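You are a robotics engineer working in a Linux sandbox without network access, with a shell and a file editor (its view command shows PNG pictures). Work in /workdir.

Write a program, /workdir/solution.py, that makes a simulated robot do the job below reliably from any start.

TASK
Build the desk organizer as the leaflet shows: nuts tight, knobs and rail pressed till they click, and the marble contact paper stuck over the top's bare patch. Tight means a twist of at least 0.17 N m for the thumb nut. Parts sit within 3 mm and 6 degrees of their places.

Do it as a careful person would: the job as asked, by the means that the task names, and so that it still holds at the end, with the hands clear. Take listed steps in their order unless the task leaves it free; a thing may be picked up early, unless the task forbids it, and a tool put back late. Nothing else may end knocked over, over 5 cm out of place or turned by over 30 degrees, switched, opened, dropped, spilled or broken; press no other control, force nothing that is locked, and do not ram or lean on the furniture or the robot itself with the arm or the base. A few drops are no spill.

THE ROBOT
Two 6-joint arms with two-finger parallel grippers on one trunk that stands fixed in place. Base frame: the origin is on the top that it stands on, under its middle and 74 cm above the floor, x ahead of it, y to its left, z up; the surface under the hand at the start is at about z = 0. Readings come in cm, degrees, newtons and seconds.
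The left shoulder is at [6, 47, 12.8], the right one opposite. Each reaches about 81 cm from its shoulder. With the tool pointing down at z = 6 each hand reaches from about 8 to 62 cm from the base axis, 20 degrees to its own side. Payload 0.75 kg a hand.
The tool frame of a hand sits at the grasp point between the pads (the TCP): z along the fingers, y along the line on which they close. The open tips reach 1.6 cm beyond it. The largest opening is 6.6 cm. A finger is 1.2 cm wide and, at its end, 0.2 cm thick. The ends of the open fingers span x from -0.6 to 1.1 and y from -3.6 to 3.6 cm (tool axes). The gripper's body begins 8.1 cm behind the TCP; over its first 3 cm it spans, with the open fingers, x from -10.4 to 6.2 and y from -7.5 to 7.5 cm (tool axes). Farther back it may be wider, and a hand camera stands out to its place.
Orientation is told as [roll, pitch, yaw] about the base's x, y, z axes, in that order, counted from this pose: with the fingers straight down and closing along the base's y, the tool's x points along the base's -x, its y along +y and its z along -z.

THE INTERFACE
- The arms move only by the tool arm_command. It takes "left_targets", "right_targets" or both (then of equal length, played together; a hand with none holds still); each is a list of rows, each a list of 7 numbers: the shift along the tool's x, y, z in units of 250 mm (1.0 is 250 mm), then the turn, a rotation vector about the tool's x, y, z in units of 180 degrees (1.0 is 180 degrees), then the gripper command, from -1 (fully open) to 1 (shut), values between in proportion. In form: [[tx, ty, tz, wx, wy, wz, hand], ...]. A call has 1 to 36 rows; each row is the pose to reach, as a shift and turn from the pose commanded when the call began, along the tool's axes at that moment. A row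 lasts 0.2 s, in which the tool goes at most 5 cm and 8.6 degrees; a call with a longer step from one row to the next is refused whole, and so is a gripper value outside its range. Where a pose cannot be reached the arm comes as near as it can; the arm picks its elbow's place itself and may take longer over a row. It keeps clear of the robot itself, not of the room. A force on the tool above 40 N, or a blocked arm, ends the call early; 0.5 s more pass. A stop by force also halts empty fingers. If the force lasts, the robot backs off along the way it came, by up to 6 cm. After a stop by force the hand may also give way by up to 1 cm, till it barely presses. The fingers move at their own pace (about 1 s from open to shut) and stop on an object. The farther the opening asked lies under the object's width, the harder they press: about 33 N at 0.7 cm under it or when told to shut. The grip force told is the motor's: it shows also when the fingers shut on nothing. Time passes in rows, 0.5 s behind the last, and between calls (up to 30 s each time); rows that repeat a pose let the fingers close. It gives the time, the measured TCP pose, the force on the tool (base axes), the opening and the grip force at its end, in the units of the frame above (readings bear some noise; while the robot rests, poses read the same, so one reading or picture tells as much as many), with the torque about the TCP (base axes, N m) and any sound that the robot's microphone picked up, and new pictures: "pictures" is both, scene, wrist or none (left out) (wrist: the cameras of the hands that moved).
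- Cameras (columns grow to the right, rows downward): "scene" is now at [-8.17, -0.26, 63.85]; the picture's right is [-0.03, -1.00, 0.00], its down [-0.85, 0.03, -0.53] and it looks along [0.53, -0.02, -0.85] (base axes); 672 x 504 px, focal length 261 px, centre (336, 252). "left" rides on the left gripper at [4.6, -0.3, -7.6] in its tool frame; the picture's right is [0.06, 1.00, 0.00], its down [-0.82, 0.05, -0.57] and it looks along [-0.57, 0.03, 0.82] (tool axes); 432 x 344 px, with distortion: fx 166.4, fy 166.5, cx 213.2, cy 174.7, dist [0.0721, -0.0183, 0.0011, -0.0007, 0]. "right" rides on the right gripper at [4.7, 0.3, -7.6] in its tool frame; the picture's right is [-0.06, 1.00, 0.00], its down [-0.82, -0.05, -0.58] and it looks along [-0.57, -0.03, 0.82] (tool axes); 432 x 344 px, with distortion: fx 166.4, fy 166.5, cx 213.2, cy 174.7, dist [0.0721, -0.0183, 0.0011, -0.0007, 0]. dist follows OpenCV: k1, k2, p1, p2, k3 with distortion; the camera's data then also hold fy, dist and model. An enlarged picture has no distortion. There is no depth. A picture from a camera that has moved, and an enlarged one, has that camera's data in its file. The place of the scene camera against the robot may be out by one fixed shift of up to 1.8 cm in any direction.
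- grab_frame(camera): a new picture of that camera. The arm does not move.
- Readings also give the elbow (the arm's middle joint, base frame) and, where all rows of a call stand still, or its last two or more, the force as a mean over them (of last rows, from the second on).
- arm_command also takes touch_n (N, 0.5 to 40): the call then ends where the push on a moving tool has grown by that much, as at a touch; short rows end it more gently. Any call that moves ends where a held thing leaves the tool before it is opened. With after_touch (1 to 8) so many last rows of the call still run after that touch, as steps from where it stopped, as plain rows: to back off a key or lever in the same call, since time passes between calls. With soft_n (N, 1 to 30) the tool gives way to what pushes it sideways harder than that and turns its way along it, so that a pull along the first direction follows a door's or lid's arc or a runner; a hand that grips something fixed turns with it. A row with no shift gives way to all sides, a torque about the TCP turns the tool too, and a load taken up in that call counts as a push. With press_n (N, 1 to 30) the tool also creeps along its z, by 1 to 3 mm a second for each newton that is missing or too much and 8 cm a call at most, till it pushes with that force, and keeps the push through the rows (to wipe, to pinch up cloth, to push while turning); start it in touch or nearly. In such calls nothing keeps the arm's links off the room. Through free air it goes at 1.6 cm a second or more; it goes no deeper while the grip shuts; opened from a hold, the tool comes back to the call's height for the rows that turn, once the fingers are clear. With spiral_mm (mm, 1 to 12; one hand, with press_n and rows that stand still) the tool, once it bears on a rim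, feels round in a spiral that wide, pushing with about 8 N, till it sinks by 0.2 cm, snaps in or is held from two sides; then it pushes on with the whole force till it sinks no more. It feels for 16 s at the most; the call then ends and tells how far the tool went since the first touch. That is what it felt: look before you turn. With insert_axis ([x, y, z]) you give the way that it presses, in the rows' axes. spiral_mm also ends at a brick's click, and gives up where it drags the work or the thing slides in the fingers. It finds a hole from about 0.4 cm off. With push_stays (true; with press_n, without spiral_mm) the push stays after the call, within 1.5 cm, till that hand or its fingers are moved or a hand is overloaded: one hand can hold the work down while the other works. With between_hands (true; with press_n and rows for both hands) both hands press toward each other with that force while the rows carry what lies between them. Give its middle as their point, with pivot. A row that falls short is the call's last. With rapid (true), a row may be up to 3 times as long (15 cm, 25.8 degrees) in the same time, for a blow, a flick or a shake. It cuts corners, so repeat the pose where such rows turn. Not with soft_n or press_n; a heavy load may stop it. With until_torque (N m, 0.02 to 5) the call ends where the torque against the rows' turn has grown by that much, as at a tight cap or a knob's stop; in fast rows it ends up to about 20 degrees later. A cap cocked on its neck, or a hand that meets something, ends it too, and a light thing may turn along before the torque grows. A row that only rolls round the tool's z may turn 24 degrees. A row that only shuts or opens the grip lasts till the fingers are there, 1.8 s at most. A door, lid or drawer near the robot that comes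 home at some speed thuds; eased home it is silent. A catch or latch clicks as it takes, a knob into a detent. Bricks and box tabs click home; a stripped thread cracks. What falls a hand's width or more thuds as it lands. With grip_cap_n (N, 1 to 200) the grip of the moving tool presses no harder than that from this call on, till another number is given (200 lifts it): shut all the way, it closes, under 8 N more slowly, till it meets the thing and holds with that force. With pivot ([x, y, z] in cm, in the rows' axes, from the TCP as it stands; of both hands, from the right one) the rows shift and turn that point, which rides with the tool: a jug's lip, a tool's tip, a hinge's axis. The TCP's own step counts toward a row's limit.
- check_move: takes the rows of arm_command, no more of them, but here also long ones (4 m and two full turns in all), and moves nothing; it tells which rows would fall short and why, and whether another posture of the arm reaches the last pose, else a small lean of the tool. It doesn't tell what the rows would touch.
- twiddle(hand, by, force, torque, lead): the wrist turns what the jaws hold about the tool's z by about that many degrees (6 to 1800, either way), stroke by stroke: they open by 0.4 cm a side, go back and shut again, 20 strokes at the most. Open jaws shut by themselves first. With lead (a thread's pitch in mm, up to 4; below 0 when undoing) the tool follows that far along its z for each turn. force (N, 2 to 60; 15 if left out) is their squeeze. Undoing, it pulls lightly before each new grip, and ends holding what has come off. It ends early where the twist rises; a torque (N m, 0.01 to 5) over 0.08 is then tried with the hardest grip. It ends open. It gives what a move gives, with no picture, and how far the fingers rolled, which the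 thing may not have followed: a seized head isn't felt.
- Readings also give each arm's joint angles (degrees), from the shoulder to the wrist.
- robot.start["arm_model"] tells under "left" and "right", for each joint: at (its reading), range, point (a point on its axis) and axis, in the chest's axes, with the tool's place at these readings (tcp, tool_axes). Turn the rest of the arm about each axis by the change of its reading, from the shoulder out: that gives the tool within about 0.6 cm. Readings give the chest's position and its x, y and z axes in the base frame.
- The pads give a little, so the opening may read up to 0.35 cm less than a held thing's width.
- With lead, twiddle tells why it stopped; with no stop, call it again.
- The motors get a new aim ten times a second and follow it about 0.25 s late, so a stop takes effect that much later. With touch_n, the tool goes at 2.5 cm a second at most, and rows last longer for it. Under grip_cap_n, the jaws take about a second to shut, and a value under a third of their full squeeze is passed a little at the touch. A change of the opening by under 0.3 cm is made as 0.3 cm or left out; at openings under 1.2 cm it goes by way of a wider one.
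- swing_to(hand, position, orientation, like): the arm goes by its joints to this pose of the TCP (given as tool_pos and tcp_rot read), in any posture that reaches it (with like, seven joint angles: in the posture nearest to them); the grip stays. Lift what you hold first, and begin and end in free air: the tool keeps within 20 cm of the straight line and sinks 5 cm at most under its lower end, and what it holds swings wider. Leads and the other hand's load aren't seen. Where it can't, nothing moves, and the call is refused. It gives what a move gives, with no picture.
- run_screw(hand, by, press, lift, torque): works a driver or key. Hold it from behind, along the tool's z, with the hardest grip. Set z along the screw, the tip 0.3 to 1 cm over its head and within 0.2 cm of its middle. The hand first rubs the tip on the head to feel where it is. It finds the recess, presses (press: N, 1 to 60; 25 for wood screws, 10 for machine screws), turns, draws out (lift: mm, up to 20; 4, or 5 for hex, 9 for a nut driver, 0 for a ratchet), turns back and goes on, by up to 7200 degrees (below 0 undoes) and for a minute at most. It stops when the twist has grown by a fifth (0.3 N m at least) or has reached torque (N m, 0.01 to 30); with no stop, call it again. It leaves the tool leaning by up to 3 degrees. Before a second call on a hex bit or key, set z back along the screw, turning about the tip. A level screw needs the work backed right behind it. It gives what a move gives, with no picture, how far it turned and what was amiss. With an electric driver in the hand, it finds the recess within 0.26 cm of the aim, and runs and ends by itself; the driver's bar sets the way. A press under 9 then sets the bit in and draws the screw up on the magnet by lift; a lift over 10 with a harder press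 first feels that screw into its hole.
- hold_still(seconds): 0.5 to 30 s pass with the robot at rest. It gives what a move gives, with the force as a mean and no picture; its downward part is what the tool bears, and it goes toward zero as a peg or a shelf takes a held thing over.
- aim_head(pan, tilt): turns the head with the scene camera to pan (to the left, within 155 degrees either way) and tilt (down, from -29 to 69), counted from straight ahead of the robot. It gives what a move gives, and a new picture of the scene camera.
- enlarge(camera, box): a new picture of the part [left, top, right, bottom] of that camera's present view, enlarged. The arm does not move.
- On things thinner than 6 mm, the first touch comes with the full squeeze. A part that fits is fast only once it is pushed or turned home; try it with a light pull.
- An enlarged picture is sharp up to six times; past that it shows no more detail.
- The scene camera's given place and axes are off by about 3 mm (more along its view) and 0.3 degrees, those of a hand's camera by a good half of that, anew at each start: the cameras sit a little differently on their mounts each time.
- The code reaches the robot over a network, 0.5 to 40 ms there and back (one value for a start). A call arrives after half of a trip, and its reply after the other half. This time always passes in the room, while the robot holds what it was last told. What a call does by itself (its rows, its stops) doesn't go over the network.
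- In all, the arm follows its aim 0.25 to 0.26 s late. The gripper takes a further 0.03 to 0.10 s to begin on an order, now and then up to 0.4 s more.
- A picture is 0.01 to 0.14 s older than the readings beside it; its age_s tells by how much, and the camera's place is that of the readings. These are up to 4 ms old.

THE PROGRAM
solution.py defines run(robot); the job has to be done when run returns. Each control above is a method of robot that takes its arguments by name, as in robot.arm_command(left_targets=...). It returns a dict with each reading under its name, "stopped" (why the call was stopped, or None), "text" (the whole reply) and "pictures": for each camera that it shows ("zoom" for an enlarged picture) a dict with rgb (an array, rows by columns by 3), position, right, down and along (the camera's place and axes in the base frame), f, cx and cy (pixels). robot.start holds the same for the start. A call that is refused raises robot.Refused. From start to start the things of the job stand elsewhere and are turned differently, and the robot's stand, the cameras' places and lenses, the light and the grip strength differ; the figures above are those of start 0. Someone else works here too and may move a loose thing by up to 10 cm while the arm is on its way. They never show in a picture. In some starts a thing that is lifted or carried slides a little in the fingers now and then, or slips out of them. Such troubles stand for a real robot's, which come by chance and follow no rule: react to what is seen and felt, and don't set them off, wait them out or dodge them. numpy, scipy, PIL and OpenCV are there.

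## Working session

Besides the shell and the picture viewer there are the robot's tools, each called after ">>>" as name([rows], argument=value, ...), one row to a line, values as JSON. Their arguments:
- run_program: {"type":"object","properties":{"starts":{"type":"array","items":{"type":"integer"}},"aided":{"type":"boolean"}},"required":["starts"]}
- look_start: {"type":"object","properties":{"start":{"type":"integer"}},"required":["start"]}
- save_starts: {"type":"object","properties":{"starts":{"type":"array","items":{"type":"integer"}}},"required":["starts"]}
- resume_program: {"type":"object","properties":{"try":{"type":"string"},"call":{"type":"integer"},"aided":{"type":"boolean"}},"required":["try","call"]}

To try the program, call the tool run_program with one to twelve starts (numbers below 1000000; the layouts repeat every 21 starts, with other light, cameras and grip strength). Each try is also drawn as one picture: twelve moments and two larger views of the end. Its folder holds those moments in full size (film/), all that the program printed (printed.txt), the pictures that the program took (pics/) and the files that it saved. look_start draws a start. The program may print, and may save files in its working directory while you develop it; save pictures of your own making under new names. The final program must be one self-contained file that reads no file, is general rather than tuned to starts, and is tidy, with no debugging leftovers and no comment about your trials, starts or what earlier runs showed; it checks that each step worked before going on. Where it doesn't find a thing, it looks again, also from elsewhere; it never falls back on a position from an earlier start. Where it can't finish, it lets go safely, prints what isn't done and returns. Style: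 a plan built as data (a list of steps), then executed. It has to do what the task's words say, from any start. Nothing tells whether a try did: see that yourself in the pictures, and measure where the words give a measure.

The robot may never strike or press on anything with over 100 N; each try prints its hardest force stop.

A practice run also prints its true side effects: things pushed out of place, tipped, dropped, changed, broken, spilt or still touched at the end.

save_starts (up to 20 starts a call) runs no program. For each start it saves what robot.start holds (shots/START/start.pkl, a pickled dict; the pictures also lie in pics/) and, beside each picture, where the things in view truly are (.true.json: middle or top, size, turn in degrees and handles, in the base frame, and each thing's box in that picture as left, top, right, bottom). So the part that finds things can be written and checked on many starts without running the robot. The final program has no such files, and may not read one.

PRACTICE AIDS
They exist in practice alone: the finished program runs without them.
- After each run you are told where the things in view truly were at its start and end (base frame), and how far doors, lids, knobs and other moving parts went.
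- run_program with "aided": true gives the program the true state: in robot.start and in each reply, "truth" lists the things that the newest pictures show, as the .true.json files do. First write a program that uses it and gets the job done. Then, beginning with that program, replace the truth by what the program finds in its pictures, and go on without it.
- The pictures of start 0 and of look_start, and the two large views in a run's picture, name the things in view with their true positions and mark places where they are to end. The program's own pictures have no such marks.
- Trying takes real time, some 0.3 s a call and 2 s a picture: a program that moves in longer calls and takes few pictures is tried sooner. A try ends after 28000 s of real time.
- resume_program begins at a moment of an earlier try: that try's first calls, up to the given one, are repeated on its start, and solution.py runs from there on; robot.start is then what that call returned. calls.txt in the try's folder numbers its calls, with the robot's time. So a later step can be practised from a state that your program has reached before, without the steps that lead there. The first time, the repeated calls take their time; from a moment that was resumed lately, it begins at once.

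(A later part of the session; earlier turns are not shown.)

>>> run_program(starts=[0,1,3,7,9,10], aided=true)

```text
start 0: the program ran to its end; ended at 1715 s after 1319 calls; force stops 0; side effects: none; picture: runs/045_start0/film.png
truly, at the start (base frame, cm): organizer base middle [32.0, 0.7, 4.2], turned -87.0 degrees; short upright middle [27.4, 40.1, 3.6], turned -81.0 degrees; short upright middle [29.4, 27.7, 3.6], turned -81.0 degrees; short upright middle [32.9, 34.6, 3.6], turned -81.0 degrees; back panel middle [37.5, 35.4, 3.6], turned -81.0 degrees; top panel middle [42.0, 36.1, 6.6], turned -81.0 degrees; little drawer middle [48.3, -28.7, 4.9], turned 103.0 degrees; little drawer middle [32.0, -45.2, 4.9], turned -179.0 degrees; tall cup middle [16.0, -27.1, 4.5], turned -104.0 degrees; short cup middle [8.9, -7.8, 2.3], turned -84.0 degrees; marble contact paper middle [35.8, -26.8, 6.0], turned -98.0 degrees; thumb nut middle [22.2, -8.1, 1.1], turned 173.0 degrees; thumb nut middle [63.0, -26.9, 1.1], turned 103.0 degrees; drawer knob middle [53.0, 30.0, 1.3], turned 25.0 degrees; drawer knob middle [19.3, 10.4, 1.3], turned 72.0 degrees; brass rail middle [49.3, -5.3, 2.1], turned 46.0 degrees
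truly, at the end (base frame, cm): organizer base middle [32.8, 0.3, 4.2], turned -87.0 degrees; short upright middle [32.7, -4.3, 3.8], turned -177.0 degrees; short upright middle [31.8, 11.7, 3.8], turned -177.0 degrees; short upright middle [32.2, 3.6, 3.8], turned 3.0 degrees; back panel middle [38.0, 4.0, 3.8], turned -87.0 degrees; top panel middle [32.7, 3.7, 7.0], turned -87.0 degrees; little drawer middle [32.4, 7.5, 4.0], turned -87.0 degrees; little drawer middle [32.8, -0.4, 4.0], turned -87.0 degrees; tall cup middle [36.4, -12.1, 5.6], turned -116.0 degrees; short cup middle [30.6, -12.3, 3.3], turned -127.0 degrees; marble contact paper middle [32.0, 3.7, 7.4], turned -87.0 degrees; thumb nut middle [32.1, 13.9, 8.4], turned 140.0 degrees; thumb nut middle [33.2, -6.5, 8.4], turned -14.0 degrees; drawer knob middle [27.3, -0.7, 4.0], turned -87.0 degrees; drawer knob middle [26.9, 7.2, 4.0], turned -87.0 degrees; brass rail middle [37.3, 4.0, 8.9], turned 93.0 degrees
stick the paper over the patch FAILED the paper sits 4 mm and 0 degrees off its place call 760
stick the paper over the patch FAILED the paper sits 4 mm and 0 degrees off its place call 782
stick the paper over the patch FAILED the paper sits 4 mm and 0 degrees off its place call 804
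stick the paper over the patch FAILED the paper sits 4 mm and 0 degrees off its place call 826
stick the paper over the patch FAILED the paper sits 4 mm and 0 degrees off its place call 848
NOT DONE 10 stick the paper over the patch
press the rail in FAILED the right arm does not reach that far call 908
press the rail in FAILED the right arm does not reach that far call 933
press the rail in FAILED the right arm does not reach that far call 962
press the rail in FAILED the right arm does not reach that far call 988
press the rail in FAILED the right arm does not reach that far call 1013
NOT DONE 11 press the rail in
saved end call 1319 t 1714.8
real 3175 cpu 144

start 1: the program ran to its end; ended at 1150 s after 998 calls; force stops 0; side effects: org block was pushed out of place; picture: runs/045_start1/film.png
truly, at the start (base frame, cm): organizer base middle [22.9, 2.7, 4.2], turned -12.0 degrees; short upright middle [24.3, 39.0, 3.6], turned -82.0 degrees; short upright middle [26.0, 26.5, 3.6], turned -82.0 degrees; short upright middle [29.7, 33.4, 3.6], turned -82.0 degrees; back panel middle [34.3, 34.0, 3.6], turned -82.0 degrees; top panel middle [38.8, 34.6, 6.6], turned -82.0 degrees; little drawer middle [57.3, -35.6, 4.9], turned -36.0 degrees; little drawer middle [49.2, -16.9, 4.9], turned 100.0 degrees; tall cup middle [13.6, -23.3, 4.5], turned 164.0 degrees; short cup middle [29.6, -42.4, 2.3], turned -7.0 degrees; marble contact paper middle [36.6, -23.1, 6.0], turned -96.0 degrees; thumb nut middle [20.5, -43.4, 1.1], turned 21.0 degrees; thumb nut middle [38.6, -42.3, 1.1], turned 145.0 degrees; drawer knob middle [20.2, -16.5, 1.3], turned -84.0 degrees; drawer knob middle [25.0, 16.9, 1.3], turned -5.0 degrees; brass rail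 middle [50.3, 24.1, 2.1], turned 96.0 degrees
truly, at the end (base frame, cm): organizer base middle [41.8, 1.0, 4.2], turned 43.0 degrees; short upright middle [33.8, -7.1, 3.8], turned -46.0 degrees; short upright middle [39.6, -1.6, 3.8], turned 133.0 degrees; back panel middle [36.0, 2.3, 3.8], turned 43.0 degrees; top panel middle [39.2, -1.3, 7.0], turned 43.0 degrees; little drawer middle [57.3, -35.6, 4.9], turned -36.0 degrees; little drawer middle [52.0, -16.9, 4.9], turned 101.0 degrees; tall cup middle [13.6, -23.3, 4.5], turned 164.0 degrees; short cup middle [29.6, -42.4, 2.3], turned -7.0 degrees; marble contact paper middle [39.8, -1.9, 7.4], turned 43.0 degrees; thumb nut middle [46.7, 5.7, 8.4], turned -174.0 degrees; thumb nut middle [31.9, -8.3, 8.4], turned -119.0 degrees; drawer knob middle [20.2, -16.5, 1.3], turned -84.0 degrees; drawer knob middle [16.4, 24.2, 1.3], turned -6.0 degrees; brass rail middle [36.1, 2.0, 8.8], turned -136.0 degrees; kraft bag middle [42.8, 62.5, 6.4]
press the rail in FAILED the rail is not to be seen in its place call 825
press the rail in FAILED the rail is not where it was call 870
press the rail in FAILED the rail is not where it was call 912
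press the rail in FAILED the rail is not where it was call 951
press the rail in FAILED the rail is not where it was call 993
NOT DONE 11 press the rail in
saved end call 998 t 1150.1
real 1957 cpu 196

start 3: the program ran to its end; ended at 404 s after 344 calls; force stops 0; side effects: none; picture: runs/045_start3/film.png
truly, at the start (base frame, cm): organizer base middle [31.5, -1.7, 4.2], turned -88.0 degrees; short upright middle [19.4, 37.2, 3.6], turned -106.0 degrees; short upright middle [16.0, 25.1, 3.6], turned -106.0 degrees; short upright middle [22.1, 29.9, 3.6], turned -106.0 degrees; back panel middle [26.6, 28.6, 3.6], turned -106.0 degrees; top panel middle [31.0, 27.4, 6.6], turned -106.0 degrees; little drawer middle [55.2, -21.9, 4.9], turned 141.0 degrees; little drawer middle [19.9, -41.1, 4.9], turned 102.0 degrees; tall cup middle [34.6, -52.6, 4.5], turned 68.0 degrees; short cup middle [19.3, -14.1, 2.3], turned -174.0 degrees; marble contact paper middle [26.9, -34.3, 6.0], turned -93.0 degrees; thumb nut middle [48.2, -18.3, 1.1], turned -2.0 degrees; thumb nut middle [42.7, -15.9, 1.1], turned -92.0 degrees; drawer knob middle [47.3, 33.3, 1.3], turned 178.0 degrees; drawer knob middle [48.0, 26.1, 1.3], turned 138.0 degrees; brass rail middle [45.4, -2.5, 3.2], turned -91.0 degrees
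truly, at the end (base frame, cm): organizer base middle [32.2, -2.4, 4.2], turned -89.0 degrees; short upright middle [31.9, -7.0, 3.8], turned -179.0 degrees; short upright middle [31.5, 9.0, 3.8], turned -178.0 degrees; short upright middle [31.7, 1.0, 3.8], turned 2.0 degrees; back panel middle [5.6, 28.0, 0.2], turned -121.0 degrees; top panel middle [31.0, 27.4, 6.6], turned -106.0 degrees; little drawer middle [55.2, -21.9, 4.9], turned 141.0 degrees; little drawer middle [19.9, -41.1, 4.9], turned 102.0 degrees; tall cup middle [34.6, -52.6, 4.5], turned 68.0 degrees; short cup middle [19.3, -14.1, 2.3], turned -174.0 degrees; marble contact paper middle [26.9, -34.3, 6.0], turned -93.0 degrees; thumb nut middle [48.2, -18.3, 1.1], turned -2.0 degrees; thumb nut middle [42.7, -15.9, 1.1], turned -92.0 degrees; drawer knob middle [47.3, 33.3, 1.3], turned 178.0 degrees; drawer knob middle [48.0, 26.1, 1.3], turned 138.0 degrees; brass rail middle [45.4, -2.5, 3.2], turned -91.0 degrees
fit the back panel FAILED the left arm does not reach that far call 285
fit the back panel FAILED the left arm does not reach that far call 296
fit the back panel FAILED the left arm does not reach that far call 306
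fit the back panel FAILED the left arm does not reach that far call 316
fit the back panel FAILED the left arm does not reach that far call 326
NOT DONE 5 fit the back panel
saved end call 344 t 403.7
real 622 cpu 56

start 7: the program crashed; ended at 104 s after 74 calls; force stops 0; side effects: none; picture: runs/045_start7/film.png
truly, at the start (base frame, cm): organizer base middle [28.3, -1.8, 4.2], turned -91.0 degrees; short upright middle [13.4, 32.9, 3.6], turned -82.0 degrees; short upright middle [15.1, 20.5, 3.6], turned -82.0 degrees; short upright middle [18.8, 27.3, 3.6], turned -82.0 degrees; back panel middle [23.4, 28.0, 3.6], turned -82.0 degrees; top panel middle [27.9, 28.6, 6.6], turned -82.0 degrees; little drawer middle [40.3, -25.1, 4.9], turned 176.0 degrees; little drawer middle [31.9, -53.3, 4.9], turned -168.0 degrees; tall cup middle [49.5, -42.4, 4.5], turned 133.0 degrees; short cup middle [1.8, -28.9, 2.3], turned -15.0 degrees; marble contact paper middle [25.2, -34.2, 6.0], turned -102.0 degrees; thumb nut middle [19.0, -31.8, 1.1], turned 152.0 degrees; drawer knob middle [45.0, 32.5, 1.3], turned -103.0 degrees; drawer knob middle [42.8, -34.4, 1.3], turned -152.0 degrees; brass rail middle [12.6, -14.9, 2.1], turned 152.0 degrees; kraft bag middle [37.8, 57.5, 6.4]
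truly, at the end (base frame, cm): organizer base middle [28.3, -1.8, 4.2], turned -91.0 degrees; short upright middle [13.4, 32.9, 3.6], turned -82.0 degrees; short upright middle [15.1, 20.5, 3.6], turned -82.0 degrees; short upright middle [18.8, 27.3, 3.6], turned -82.0 degrees; back panel middle [23.4, 28.0, 3.6], turned -82.0 degrees; top panel middle [27.9, 28.6, 6.6], turned -82.0 degrees; little drawer middle [40.3, -25.1, 4.9], turned 176.0 degrees; little drawer middle [31.9, -53.3, 4.9], turned -168.0 degrees; tall cup middle [49.5, -42.4, 4.5], turned 133.0 degrees; short cup middle [1.8, -28.9, 2.3], turned -15.0 degrees; marble contact paper middle [25.2, -34.2, 6.0], turned -102.0 degrees; thumb nut middle [19.0, -31.8, 1.1], turned 152.0 degrees; thumb nut middle [49.4, -27.2, 1.1], turned 72.0 degrees; drawer knob middle [45.0, 32.5, 1.3], turned -103.0 degrees; drawer knob middle [42.8, -34.4, 1.3], turned -152.0 degrees; brass rail middle [12.6, -14.9, 2.1], turned 152.0 degrees
Traceback (most recent call last):
  File "solution.py", line 3, in run
    def run(robot): dev_run(robot)
                    ~~~~~~~^^^^^^^
  File "/workdir/dev/devrun.py", line 17, in dev_run
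    show_truth(desk,step.kind,rel=step.kind!='base')
    ~~~~~~~~~~^^^^^^^^^^^^^^^^^^^^^^^^^^^^^^^^^^^^^^
  File "/workdir/dev/boot.py", line 106, in show_truth
    with contextlib.redirect_stdout(b): truth(desk,*kinds,rel=rel)
                                        ~~~~~^^^^^^^^^^^^^^^^^^^^^
  File "/workdir/dev/boot.py", line 70, in truth
    if KIND.get(t['name']) in kinds: print('  TRUE',KIND[t['name']],np.round(apply(inv(B),t['centre']),2),'yaw',round(wrap(t['yaw']-yaw_of(B))),'tilt',t['tilt'],t['foot_top_z'])
                                                    ~~~~^^^^^^^^^^^
KeyError: 'kraft bag'

start 9: the program ran to its end; ended at 2003 s after 1575 calls; force stops 0; side effects: none; picture: runs/045_start9/film.png
truly, at the start (base frame, cm): organizer base middle [25.0, 3.5, 4.2], turned -106.0 degrees; short upright middle [34.3, 42.2, 3.6], turned -91.0 degrees; short upright middle [34.1, 29.6, 3.6], turned -91.0 degrees; short upright middle [38.8, 35.9, 3.6], turned -91.0 degrees; back panel middle [43.4, 35.8, 3.6], turned -91.0 degrees; top panel middle [48.0, 35.7, 6.6], turned -91.0 degrees; little drawer middle [59.3, -30.2, 4.9], turned -61.0 degrees; little drawer middle [40.4, -44.5, 4.9], turned -179.0 degrees; tall cup middle [31.5, -45.2, 4.5], turned -122.0 degrees; short cup middle [31.9, -26.4, 2.3], turned 83.0 degrees; marble contact paper middle [43.6, -25.8, 6.0], turned -87.0 degrees; thumb nut middle [21.7, -22.7, 1.1], turned 73.0 degrees; thumb nut middle [15.9, -24.6, 1.1], turned 141.0 degrees; drawer knob middle [52.2, -3.1, 1.3], turned 137.0 degrees; drawer knob middle [54.1, 23.5, 1.3], turned 43.0 degrees; brass rail middle [45.7, 17.1, 2.1], turned 176.0 degrees
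truly, at the end (base frame, cm): organizer base middle [24.8, 3.6, 4.2], turned -105.0 degrees; short upright middle [23.2, -0.7, 3.8], turned 165.0 degrees; short upright middle [27.3, 14.8, 3.8], turned -15.0 degrees; short upright middle [25.2, 7.0, 3.8], turned -15.0 degrees; back panel middle [30.3, 5.6, 3.8], turned 75.0 degrees; top panel middle [25.6, 6.9, 7.0], turned -105.0 degrees; little drawer middle [24.2, 3.2, 4.0], turned -105.0 degrees; little drawer middle [26.4, 10.9, 4.0], turned -105.0 degrees; tall cup middle [31.5, -45.2, 4.5], turned -122.0 degrees; short cup middle [31.9, -26.4, 2.3], turned 83.0 degrees; marble contact paper middle [25.1, 6.9, 7.4], turned -106.0 degrees; thumb nut middle [28.3, 16.8, 8.4], turned 22.0 degrees; thumb nut middle [23.0, -3.0, 8.4], turned 143.0 degrees; drawer knob middle [21.1, 12.3, 4.0], turned -105.0 degrees; drawer knob middle [60.2, 26.5, 0.8], turned 82.0 degrees; brass rail middle [30.0, 5.6, 8.9], turned 75.0 degrees
stick the paper over the patch FAILED the paper sits 6 mm and 0 degrees off its place call 760
stick the paper over the patch FAILED the paper sits 6 mm and 0 degrees off its place call 781
stick the paper over the patch FAILED the paper sits 6 mm and 0 degrees off its place call 802
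stick the paper over the patch FAILED the paper sits 6 mm and 0 degrees off its place call 823
stick the paper over the patch FAILED the paper sits 6 mm and 0 degrees off its place call 844
NOT DONE 10 stick the paper over the patch
press the rail in FAILED the rail did not click call 931
press the rail in FAILED the left arm does not reach that far call 956
press the rail in FAILED the rail did not click call 1017
press the rail in FAILED the rail sits 15 mm and 12 degrees off its place call 1028
press the rail in FAILED the right arm does not reach that far call 1088
NOT DONE 11 press the rail in
press the left knob in FAILED the knob is not where it was call 1238
press the left knob in FAILED the knob is not where it was call 1255
press the left knob in FAILED the fingers missed the knob call 1270
press the left knob in FAILED the knob is not where it was call 1287
press the right knob in FAILED no knob is in sight and within reach call 1390
press the right knob in FAILED no knob is in sight and within reach call 1435
press the right knob in FAILED no knob is in sight and within reach call 1481
press the right knob in FAILED no knob is in sight and within reach call 1525
press the right knob in FAILED no knob is in sight and within reach call 1572
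NOT DONE 15 press the right knob in
saved end call 1575 t 2002.5
real 3214 cpu 185

start 10: the program ran to its end; ended at 1415 s after 1116 calls; force stops 0; side effects: none; picture: runs/045_start10/film.png
truly, at the start (base frame, cm): organizer base middle [29.7, 0.9, 4.2], turned -89.0 degrees; short upright middle [26.9, 42.9, 3.6], turned -110.0 degrees; short upright middle [22.6, 31.0, 3.6], turned -110.0 degrees; short upright middle [29.1, 35.4, 3.6], turned -110.0 degrees; back panel middle [33.4, 33.8, 3.6], turned -110.0 degrees; top panel middle [37.7, 32.2, 6.6], turned -110.0 degrees; little drawer middle [52.0, -19.2, 4.9], turned -82.0 degrees; little drawer middle [62.8, -34.0, 4.9], turned -1.0 degrees; tall cup middle [19.5, -23.5, 4.5], turned -145.0 degrees; short cup middle [14.5, 4.0, 2.3], turned 60.0 degrees; marble contact paper middle [38.5, -26.0, 6.0], turned -86.0 degrees; thumb nut middle [32.3, -28.8, 1.1], turned 39.0 degrees; thumb nut middle [50.7, -47.8, 1.1], turned 111.0 degrees; drawer knob middle [40.6, -7.0, 1.3], turned 60.0 degrees; drawer knob middle [44.9, -9.1, 1.3], turned -16.0 degrees; brass rail middle [43.0, 12.6, 0.4], turned 64.0 degrees
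truly, at the end (base frame, cm): organizer base middle [30.3, 0.9, 4.2], turned -91.0 degrees; short upright middle [29.9, 4.2, 3.8], turned 179.0 degrees; short upright middle [30.0, 12.3, 3.8], turned 180.0 degrees; short upright middle [29.8, -3.7, 3.8], turned 179.0 degrees; back panel middle [35.3, 4.2, 3.8], turned 89.0 degrees; top panel middle [30.3, 4.3, 7.0], turned -91.0 degrees; little drawer middle [30.2, 8.4, 4.0], turned -91.0 degrees; little drawer middle [30.0, 0.4, 4.0], turned -91.0 degrees; tall cup middle [19.5, -23.5, 4.5], turned -145.0 degrees; short cup middle [9.0, 26.7, 2.3], turned 60.0 degrees; marble contact paper middle [29.6, 4.3, 7.4], turned -91.0 degrees; thumb nut middle [30.2, -5.9, 8.4], turned 98.0 degrees; thumb nut middle [30.4, 14.5, 8.4], turned 91.0 degrees; drawer knob middle [26.7, -42.2, 1.3], turned 105.0 degrees; drawer knob middle [44.9, -9.1, 1.3], turned -16.0 degrees; brass rail middle [34.9, 4.2, 8.9], turned 90.0 degrees
press the rail in FAILED the left arm does not reach that far call 774
press the rail in FAILED the right arm does not reach that far call 804
press the rail in FAILED the right arm does not reach that far call 833
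press the rail in FAILED the right arm does not reach that far call 862
press the rail in FAILED the right arm does not reach that far call 892
NOT DONE 11 press the rail in
press the left knob in FAILED the right arm was stopped: it fell short call 1061
press the left knob in FAILED the right arm was stopped: it fell short call 1071
press the left knob in FAILED the right arm was stopped: it fell short call 1081
press the left knob in FAILED the right arm was stopped: it fell short call 1091
press the left knob in FAILED the right arm was stopped: it fell short call 1101
NOT DONE 14 press the left knob in
saved end call 1116 t 1415.1
real 2313 cpu 138
```

```bash
cd /workdir; ls; wc -l src/*.py dev/*.py; df -h . | tail -1; cat notes.sh
```

```text
cache
dev
m.png
m1.png
m2.png
mont.py
notes.sh
pics
runs
shots
solution.py
src
start0
survey.py
   198 src/a_geom.py
   276 src/b_vision.py
   189 src/c_parts.py
   271 src/d_arm.py
   390 src/e_shop.py
   162 src/e_survey.py
   223 src/f_plan.py
   214 src/g_skills.py
   478 src/h_steps.py
   107 dev/boot.py
    37 dev/cal1.py
    29 dev/cal2.py
    29 dev/cal2b.py
    29 dev/cal3.py
    21 dev/col.py
    19 dev/col2.py
    15 dev/col3.py
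     8 dev/crop.py
    21 dev/devrun.py
    36 dev/dims.py
    28 dev/dims2.py
     6 dev/ed.py
    70 dev/fake.py
    16 dev/fing.py
    29 dev/fing2.py
    16 dev/h.py
    16 dev/k.py
    22 dev/map.py
     6 dev/ov.py
    14 dev/pole.py
    24 dev/rep.py
    10 dev/st.py
    35 dev/sv.py
    13 dev/t.py
    22 dev/util.py
     5 dev/v1.py
    25 dev/why.py
  3109 total
/dev/vda        252G  9.2G   73G  12% /
# notes.sh FROM TO RUN...
a=$1;b=$2;shift;shift
for d in "$@"; do echo == $d; awk -v a=$a -v b=$b 'BEGIN{k=a} /^####/{k=$2} k>=a&&k<=b' runs/$d/notes.txt | grep -vE '^cal|^errors|\[fit|^(left|right)_|^chest|^head|  measure|^ *~|^ *\^|^$|Traceback|devrun|step.skill|raise Tr' | sed 's/  */ /g;s/\[ /[/g;s/ \]/]/g;s/\b0\./\./g' | cut -c1-170; done
```

```bash
cd /workdir; cat src/a_geom.py src/d_arm.py
```

```text
import contextlib
import copy
import functools
import itertools
from dataclasses import dataclass, field

import cv2
import numpy as np
from scipy.spatial.transform import Rotation

cv2.setNumThreads(1)

# ----------------------------------------------------------------------------
# Geometry. Lengths are in cm, angles in degrees, poses are 4 x 4 matrices.
# ----------------------------------------------------------------------------

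EX, EY, EZ = np.eye(3)
TOOL_DOWN = np.diag([-1.0, 1.0, -1.0, 1.0])
norm = np.linalg.norm


def unit(v):
    v = np.asarray(v, float)
    return v / np.maximum(norm(v, axis=-1, keepdims=True), 1e-12)


def cross(a, b):
    return np.array([a[1] * b[2] - a[2] * b[1], a[2] * b[0] - a[0] * b[2], a[0] * b[1] - a[1] * b[0]])


def ramp(value, low, high):
    return np.clip((value - low) / (high - low), 0, 1)


def wrap(angle, period=360.0):
    return (angle + period / 2) % period - period / 2


def rotation(rotvec):
    return cv2.Rodrigues(np.radians(np.asarray(rotvec, float)))[0]


def rotvec_of(matrix):
    skew = np.array([matrix[2, 1] - matrix[1, 2], matrix[0, 2] - matrix[2, 0], matrix[1, 0] - matrix[0, 1]]) / 2
    cosine = (matrix[0, 0] + matrix[1, 1] + matrix[2, 2] - 1) / 2
    if cosine < -0.9:
        return Rotation.from_matrix(matrix[:3, :3]).as_rotvec(degrees=True)
    sine = max(norm(skew), 1e-12)
    return skew * np.degrees(np.arctan2(sine, cosine)) / sine


def pose(position=(0, 0, 0), axes=None):
    out = np.eye(4)
    out[:3, 3] = position
    if axes is not None:
        out[:3, :3] = axes[:3, :3]
    return out


def shift(x=0.0, y=0.0, z=0.0):
    return pose((x, y, z))


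def turn(axis, angle):
    return pose(axes=rotation(np.asarray(axis, float) * angle))


def turn_about(point, axis, angle):
    return pose(point) @ turn(axis, angle) @ pose(-np.asarray(point, float))


def spins(count):
    return [turn(EZ, 360 * k / count) for k in range(count)]


def flat_pose(x, y, yaw, z=0.0):
    return shift(x, y, z) @ turn(EZ, yaw)


def frame(position, z_axis, y_axis):
    """The pose with this z axis and its y axis as near as can be to y_axis."""
    z = unit(z_axis)
    x = unit(cross(y_axis, z))
    return pose(position, np.column_stack([x, cross(z, x), z]))


def inv(T):
    return pose(-T[:3, :3].T @ T[:3, 3], T[:3, :3].T)


def apply(T, points):
    return np.asarray(points, float) @ T[:3, :3].T + T[:3, 3]


def yaw_of(T):
    return float(np.degrees(np.arctan2(T[1, 0], T[0, 0])))


def angle_between(a, b):
    return float(np.degrees(np.arccos(np.clip(unit(a) @ unit(b), -1, 1))))


def twist(six):
    """The pose of a shift and a rotation vector."""
    return pose(six[:3], rotation(six[3:]))


def twist_of(T):
    return np.concatenate([T[:3, 3], rotvec_of(T)])


def gap(A, B):
    """Distance and angle between two poses."""
    six = twist_of(inv(A) @ B)
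    return float(norm(six[:3])), float(norm(six[3:]))


def blend(A, B, share):
    return A @ twist(share * twist_of(inv(A) @ B))


def lifted(T, height):
    return shift(z=height) @ T


def grid_points(low, high, spacing):
    """Points on the surface of a box."""
    lines = [np.linspace(a, b, int(np.ceil((b - a) / spacing)) + 1) for a, b in zip(low, high)]
    points = np.array(list(itertools.product(*lines)))
    return points[((points == low) | (points == high)).any(axis=1)]


class Kinematics:
    """Forward and inverse kinematics of one arm, sized from the robot's own arm model."""

    JOINTS = [0, 1, 3, 4, 5, 6]

    def __init__(self, model, chest):
        points = np.array(model["point"], float)[self.JOINTS] + chest
        at = np.array(model["at"], float)[self.JOINTS]
        upper = points[2] - points[1]
        self.limits = np.array(model["range"], float)[self.JOINTS]
        self.sense = float(np.sign(model["axis"][0][2]))
        self.shoulder = points[1]
        self.upper = norm(upper)
        self.crank = np.degrees(np.arctan2(upper @ turn(EZ, self.sense * at[0])[:3, 0], upper[2])) - at[1]
        self.fore = norm(points[4] - points[2])
        self.hand = norm(np.array(model["tcp"]) + chest - points[4])

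    def chain(self, q):
        """The tool's pose, and a point on each joint's axis and its direction."""
        waist = rotation(EZ * self.sense * q[0])
        fore = waist @ rotation(EY * (q[1] + q[2]))
        wrist = fore @ rotation(EZ * self.sense * q[3]) @ rotation(EY * q[4])
        elbow = self.shoulder + self.upper * (waist @ rotation(EY * (q[1] + self.crank)))[:, 2]
        centre = elbow + self.fore * fore[:, 2]
        tool = pose(centre + self.hand * wrist[:, 2], wrist @ rotation(EZ * self.sense * q[5]))
        points = [self.shoulder, self.shoulder, elbow, centre, centre, centre]
        axes = [self.sense * EZ, waist[:, 1], waist[:, 1],
                self.sense * fore[:, 2], wrist[:, 1], self.sense * wrist[:, 2]]
        return tool, np.array(points), np.array(axes)

    def forward(self, q):
        return self.chain(q)[0]

    def jacobian(self, q):
        """Shift and turn of the tool, in base axes, for a degree at each joint."""
        tool, points, axes = self.chain(q)
        return np.vstack([np.radians(np.cross(axes, tool[:3, 3] - points)).T, axes.T])

    def postures(self, T, margin=0.0):
        """All sets of joint angles that reach a pose, at least margin inside their ranges."""
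        reach = T[:3, 3] - self.hand * T[:3, 2] - self.shoulder
        bend = (reach @ reach - self.upper ** 2 - self.fore ** 2) / (2 * self.upper * self.fore)
        if abs(bend) >= 1:
            return []
        bend = np.arccos(bend)
        heading = np.degrees(np.arctan2(reach[1], reach[0]))
        lean = np.degrees(np.arctan2(np.hypot(reach[0], reach[1]), reach[2])
                          - np.arctan2(self.fore * np.sin(bend), self.upper + self.fore * np.cos(bend)))
        bend = np.degrees(bend)
        W = (rotation(EZ * heading) @ rotation(EY * (lean + bend))).T @ T[:3, :3]
        roll, pitch, spin = np.degrees([np.arctan2(W[1, 2], W[0, 2]), np.arccos(np.clip(W[2, 2], -1, 1)),
                                        np.arctan2(W[2, 1], -W[2, 0])])
        found = []
        for flip in (0.0, 180.0):
            q = np.array([self.sense * heading, lean - self.crank, bend + self.crank,
                          self.sense * wrap(roll + flip), -pitch if flip else pitch, self.sense * wrap(spin + flip)])
            if self.slack(q) >= margin:
                found.append(q)
        return found

    def nearest(self, T, q, margin=-30.0):
        """The joint angles for a pose that lie nearest to q, or None."""
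        return min(self.postures(T, margin), key=lambda p: norm(p - q), default=None)

    def slack(self, q):
        return float(np.minimum(q - self.limits[:, 0], self.limits[:, 1] - q).min())
from c_parts import *


# ----------------------------------------------------------------------------
# One arm: its calibration, its bulk, and moves that make up for sag and friction.
# ----------------------------------------------------------------------------

OPEN = 6.6
PAD = np.array([0.3, 0.0, 0.8])
TIP = np.array([0.35, 0.0, 1.6])
CORNERS = np.array(list(itertools.product((-1, 1), repeat=3)), float)
# A finger in sections: z, x from, x to, and its inner and outer face counted from the pad.
FINGER = np.array([[1.6, -0.2, 0.85, 0.0, 0.25], [0.6, -0.6, 1.1, 0.0, 0.6], [-1.5, -1.3, 1.5, 0.2, 1.5],
                   [-4.5, -2.6, 2.5, 0.4, 2.6], [-6.5, -3.4, 2.9, 0.4, 2.9], [-8.1, -2.6, 2.4, 0.4, 2.9]])
# The rest of the hand, as boxes from corner to corner: slide, camera, camera mount and wrist.
HAND_BOXES = np.array([[[-2.8, -7.5, -11.3], [3.0, 7.5, -8.1]], [[3.0, -1.4, -9.8], [6.2, 1.4, -7.2]],
                       [[-10.4, -2.6, -15.5], [-2.8, 2.6, -10.0]], [[-3.0, -2.8, -23.0], [2.8, 2.8, -11.3]]])


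class Trouble(Exception):
    """A step did not go as meant."""


def finger_points(opening, side, levels=FINGER[:, 0]):
    low, high, inner, outer = (np.interp(-levels, -FINGER[:, 0], FINGER[:, k]) for k in range(1, 5))
    return np.concatenate([np.column_stack([x, side * (opening / 2 + y), levels])
                           for x in (low, (low + high) / 2, high) for y in (inner, outer)])


HAND_POINTS = np.concatenate([grid_points(low, high, 1.9) for low, high in HAND_BOXES])


@functools.lru_cache(maxsize=None)
def hand_points(opening):
    """Points all over the hand, and the room that each of them needs."""
    levels = np.array([1.6, 1.1, 0.6, 0.0, -0.7, -1.5, -2.4, -3.4, -4.5, -5.5, -6.5])
    fingers = np.concatenate([finger_points(opening, side, levels) for side in (-1, 1)])
    return np.concatenate([fingers, HAND_POINTS]), np.append(0.025 * (1.6 - fingers[:, 2]), [0.8] * len(HAND_POINTS))


def beam(a, b, half_width):
    """The box around a link from a to b."""
    return frame((a + b) / 2, b - a, cross(EZ, b - a) + 1e-6), np.array([half_width, half_width, norm(b - a) / 2])


def tolerance(axis, across, along, angle):
    """Weights for errors in a pose: one for so many cm across or along an axis, or for so many degrees."""
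    weights = np.diag([1 / across] * 3 + [1 / angle] * 3)
    weights[:3, :3] += np.outer(axis, axis) * (1 / along - 1 / across)
    return weights


class Arm:
    # Unknowns of the calibration: joint offsets, shift and tilt of the arm's foot, pose of its camera.
    SPREAD = np.array([1.2, 0.6, 0.5, 3.5, 2.5, 2.5, 0.25, 0.25, 0.25, 0.1, 0.1, 0.17, 0.17, 0.25, 0.17, 0.17, 0.17])
    # Degrees by which each joint trails its command: through friction, and per newton metre of weight.
    BAND = np.array([0.2, 0.55, 0.3, 0.08, 0.06, 0.27])
    GIVE = np.array([0.35, 0.16, 0.16, 0.7, 0.45, 1.0])
    REST = np.array([-20.0, -25.0, 92.0, 0.0, 110.0, 0.0])

    def __init__(self, robot, name):
        self.robot, self.name = robot, name
        start = robot.start
        self.kin = Kinematics(start["arm_model"][name], np.array(start["chest position"]))
        self.errors = np.zeros(len(self.SPREAD))
        self.held = self.hold = self.exit = self.partner = None
        self.heard = ""
        self.read(start)
        self.mount = inv(self.kin.forward(self.q)) @ camera_pose(start["pictures"][name])
        self.opening = OPEN
        self.forget_aim()

    # -- where it is --

    def read(self, reply):
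        axes = Rotation.from_euler("xyz", reply[self.name + "_tcp_rot"], degrees=True).as_matrix()
        self.q = np.array(reply[self.name + "_joint angles"], float)[Kinematics.JOINTS]
        finer = self.kin.nearest(pose(reply[self.name + "_tool_pos"], axes) @ TOOL_DOWN, self.q)
        if finer is not None and np.abs(finer - self.q).max() < 3:
            self.q = finer
        self.width = reply[self.name + "_grip_width"]
        self.heard += " ".join(line for line in reply["text"].splitlines() if line.startswith("heard"))
        self.tool = self.tool_at(self.q)
        if self.held:
            self.held.pose = self.tool @ self.held.grasp

    def foot(self, errors):
        return twist(np.append(errors[6:11], 0))

    def tool_at(self, q, errors=None):
        errors = self.errors if errors is None else errors
        return self.foot(errors) @ self.kin.forward(q + errors[:6])

    def camera_in_hand(self, errors=None):
        return self.mount @ twist((self.errors if errors is None else errors)[11:])

    def postures(self, T, margin=5.0):
        found = [q - self.errors[:6] for q in self.kin.postures(inv(self.foot(self.errors)) @ T, margin)]
        return [q for q in found if q[2] > 22 and self.kin.slack(q) > margin / 2]

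    def solve(self, T, near, within=100):
        """The joint angles for a pose close to the posture near, or None."""
        found = [q for q in self.postures(T, 1.0) if np.abs(q - near).max() < within]
        return min(found, key=lambda q: norm(q - near), default=None)

    def follow(self, poses, q):
        """Joint angles along straight lines through the poses, or None where they cannot be reached."""
        path, last = [], self.tool_at(q)
        for T in poses:
            distance, angle = gap(last, T)
            count = int(max(distance / 2.5, angle / 8)) + 1
            for k in range(count):
                q = self.solve(blend(last, T, (k + 1) / count), q)
                if q is None:
                    return None
                path.append(q)
            last = T
        return path

    def links(self, q):
        _, points, _ = self.kin.chain(q + self.errors[:6])
        return [beam(points[1], points[2], 4.5), beam(points[2], points[3], 3.6)]

    def body(self, q, local):
        """These points of the hand and twelve along the forearm, in a posture; and a few along the middle of both."""
        tool, joints, _ = self.kin.chain(q + self.errors[:6])
        tool = self.foot(self.errors) @ tool
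        forearm = np.linspace(joints[2], apply(tool, [0, 0, -20]), 12)
        return np.vstack([apply(tool, local), forearm]), np.vstack([forearm, apply(tool, [[0, 0, -11], [0, 0, -3]])])

    def boxes(self, q=None):
        """The boxes that the arm fills now, or in a posture."""
        q, reach = self.q if q is None else q, self.width / 2 + 2.5
        corners = [*HAND_BOXES, [[-2.6, -reach, -8.1], [2.5, reach, -1.5]],
                   [[-1, 1.3 - reach, -1.5], [1.3, reach - 1.3, 1.6]]]
        tool = self.tool_at(q)
        return [(tool @ pose(np.mean(c, axis=0)), np.ptp(c, axis=0) / 2) for c in corners] + self.links(q)

    # -- moving --

    def sag(self, q):
        tool, points, axes = self.kin.chain(q)
        centres = np.array([(points[1] + 2 * points[2]) / 3, 0.4 * points[2] + 0.6 * points[3],
                            points[3] + 9 * tool[:3, 2]])
        weights = np.array([7.8, 7.2, 7.4]) * (np.arange(6)[:, None] <= [1, 2, 4])
        levers = (weights[..., None] * (centres - points[:, None])).sum(axis=1) / 100
        return -self.GIVE * (axes[:, 0] * levers[:, 1] - axes[:, 1] * levers[:, 0])

    def forget_aim(self):
        """After a call that chose its own way, the last command is taken to be where the arm rests."""
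        self.goal, self.side, self.bias = self.q.copy(), np.zeros(6), np.zeros(6)
        self.aim = self.kin.forward(self.q - self.sag(self.q))
        self.aim_known = False

    def send(self, aims, **options):
        """One call with these commanded poses as its rows."""
        grip = float(np.clip(1 - 2 * self.opening / OPEN, -1, 1))
        rows = [(twist_of(inv(self.aim) @ T) / [25, 25, 25, 180, 180, 180]).tolist() + [grip] for T in aims]
        reply = self.robot.arm_command(**{self.name + "_targets": rows}, **options)
        self.aim = aims[-1]
        if "hand out of reach" in reply["text"]:
            reply["stopped"] = reply["stopped"] or "it fell short"
        for arm in (self, self.partner):
            arm.read(reply)
        if reply["stopped"] or "press_n" in options:
            self.forget_aim()
        if "now the measured one" in (reply["stopped"] or ""):
            self.aim = self.kin.forward(self.q)
        return reply

    def play(self, path, speed=22.0, rest=0, exact=False, **options):
        """Runs through a list of joint angles at speed cm/s at most."""
        aims, place = [], self.kin.forward(self.goal)
        path, lengths = np.array([self.goal, *path]), [0.0]
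        for before, q, pace in zip(path, path[1:], np.resize(speed, len(path))):
            last, place = place, self.kin.forward(q)
            distance, angle = gap(last, place)
            lengths.append(lengths[-1] + max(distance / (0.2 * pace), angle / 7.5, np.abs(q - before).max() / 10, 1e-6))
            lengths[-1] = np.ceil(lengths[-1]) if exact else lengths[-1]
        for length in np.linspace(0, lengths[-1], int(np.ceil(lengths[-1])) + 1)[1:]:
            q = np.array([np.interp(length, lengths, column) for column in path.T])
            self.side = np.clip(self.side + (q - self.goal) / 0.03, -1, 1)
            self.bias *= np.exp(-np.abs(q - self.goal).max() / 30)
            self.goal = q
            last, aim = aims[-1] if aims else self.aim, self.kin.forward(q - self.sag(q) + self.BAND * self.side + self.bias)
            distance, angle = gap(last, aim)
            count = int(max(distance / 4.9, angle / 8.5)) + 1
            aims += [blend(last, aim, (k + 1) / count) for k in range(count)]
        aims += aims[-1:] * rest
        for first in range(0, len(aims), 36):
            reply = self.send(aims[first:first + 36], **options)
            if reply["stopped"] and not options:
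                raise Trouble(f"the {self.name} arm was stopped: {reply['stopped']}")
            if reply["stopped"]:
                break
        return reply

    def swing(self, q):
        aim = self.kin.forward(q - self.sag(q))
        angles = Rotation.from_matrix((aim @ TOOL_DOWN)[:3, :3]).as_euler("xyz", degrees=True)
        self.read(self.robot.swing_to(hand=self.name, position=aim[:3, 3].tolist(), orientation=angles.tolist(),
                                      like=np.insert(q, 2, 0).tolist()))
        self.forget_aim()
        self.goal, self.aim, self.aim_known = q.copy(), aim, True

    def move(self, *poses, speed=10.0, **options):
        """Goes in straight lines through the poses."""
        path = self.follow(poses, self.goal)
        if path is None:
            raise Trouble(f"the {self.name} arm does not reach that far")
        return self.play(path, speed, exact=True, **options)

    def levers(self, point):
        """Shift of a point of the tool, and turn of the tool, for a degree at each joint."""
        jacobian = self.kin.jacobian(self.q + self.errors[:6])
        jacobian[:3] += np.radians(np.cross(jacobian[3:].T, self.tool[:3, :3] @ point)).T
        return jacobian

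    def surest_step(self, change, point, weights):
        """The joint step for a small change of pose that leaves the least to the joints' friction."""
        choices, levers, wanted = [], weights @ self.levers(point), weights @ change
        for moved in itertools.product((0, 1), (0, 1), (0, 1), (1,), (1,), (0, 1)):
            effect = levers * moved
            step = np.linalg.solve(effect.T @ effect + 0.3 * np.eye(6), effect.T @ wanted)
            doubt = (0.03 + 0.3 * self.BAND * (step * self.side < 0)) * norm(effect, axis=0)
            choices.append((norm(wanted - effect @ step) ** 2 + doubt @ doubt, step))
        return min(choices, key=lambda choice: choice[0])[1]

    def settle(self, T, point, weights, tries=4):
        """Nudges the arm till a point of the tool is where the pose T puts it."""
        for _ in range(tries):
            miss = np.concatenate([apply(T, point) - apply(self.tool, point), rotvec_of(T @ inv(self.tool))])
            self.bias = np.clip(self.bias + self.goal - self.q, -1.5, 1.5)
            self.goal = self.q.copy()
            if np.abs(weights @ miss).max() < 1:
                return
            self.play([self.q + self.surest_step(miss, point, weights)], rest=1)

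    def nudge(self, point, changes, weights):
        """Shifts a point of the tool and turns the tool by a few small amounts, all counted from the present goal."""
        steps = [self.surest_step(np.resize(np.append(change, [0] * 3), 6), point, weights) for change in changes]
        self.play([self.goal + step for step in steps], speed=2, exact=True)

    def back_off(self, distance):
        """Draws the hand back along its fingers, as straight as the arm can."""
        path = self.follow([self.tool @ shift(z=-distance)], self.goal)
        change = np.append(-distance * self.tool[:3, 2], np.zeros(3))
        self.play(path or [self.q + self.surest_step(change, TIP, tolerance(EZ, 0.2, 0.2, 3))], 6)

    def push(self, point, force, rows=4):
        """Winds up the joints so that a point of the tool pushes with this force; the next move ends it."""
        wind = self.GIVE * (force @ self.levers(point)[:3]) / np.radians(100)
        aim = self.kin.forward(self.q - self.sag(self.q) + self.bias + wind + self.BAND * np.clip(10 * wind, -1, 1))
        self.goal = self.q.copy()
        return self.send([blend(self.aim, aim, (k + 1) / rows) for k in range(rows)])

    @property
    def rolled(self):
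        return self.kin.sense * self.q[5]

    def roll(self, angle, step=22.0, **options):
        """Turns the hand about its own axis."""
        count = int(abs(angle) / step) + 1
        self.goal[5] += self.kin.sense * angle
        self.side[5] = np.sign(self.kin.sense * angle)
        return self.send([self.aim @ turn(EZ, angle * (k + 1) / count) for k in range(count)], **options)

    def grip(self, opening, **options):
        self.opening = opening
        self.send([self.aim] * 2, **options)
        return self.width
```

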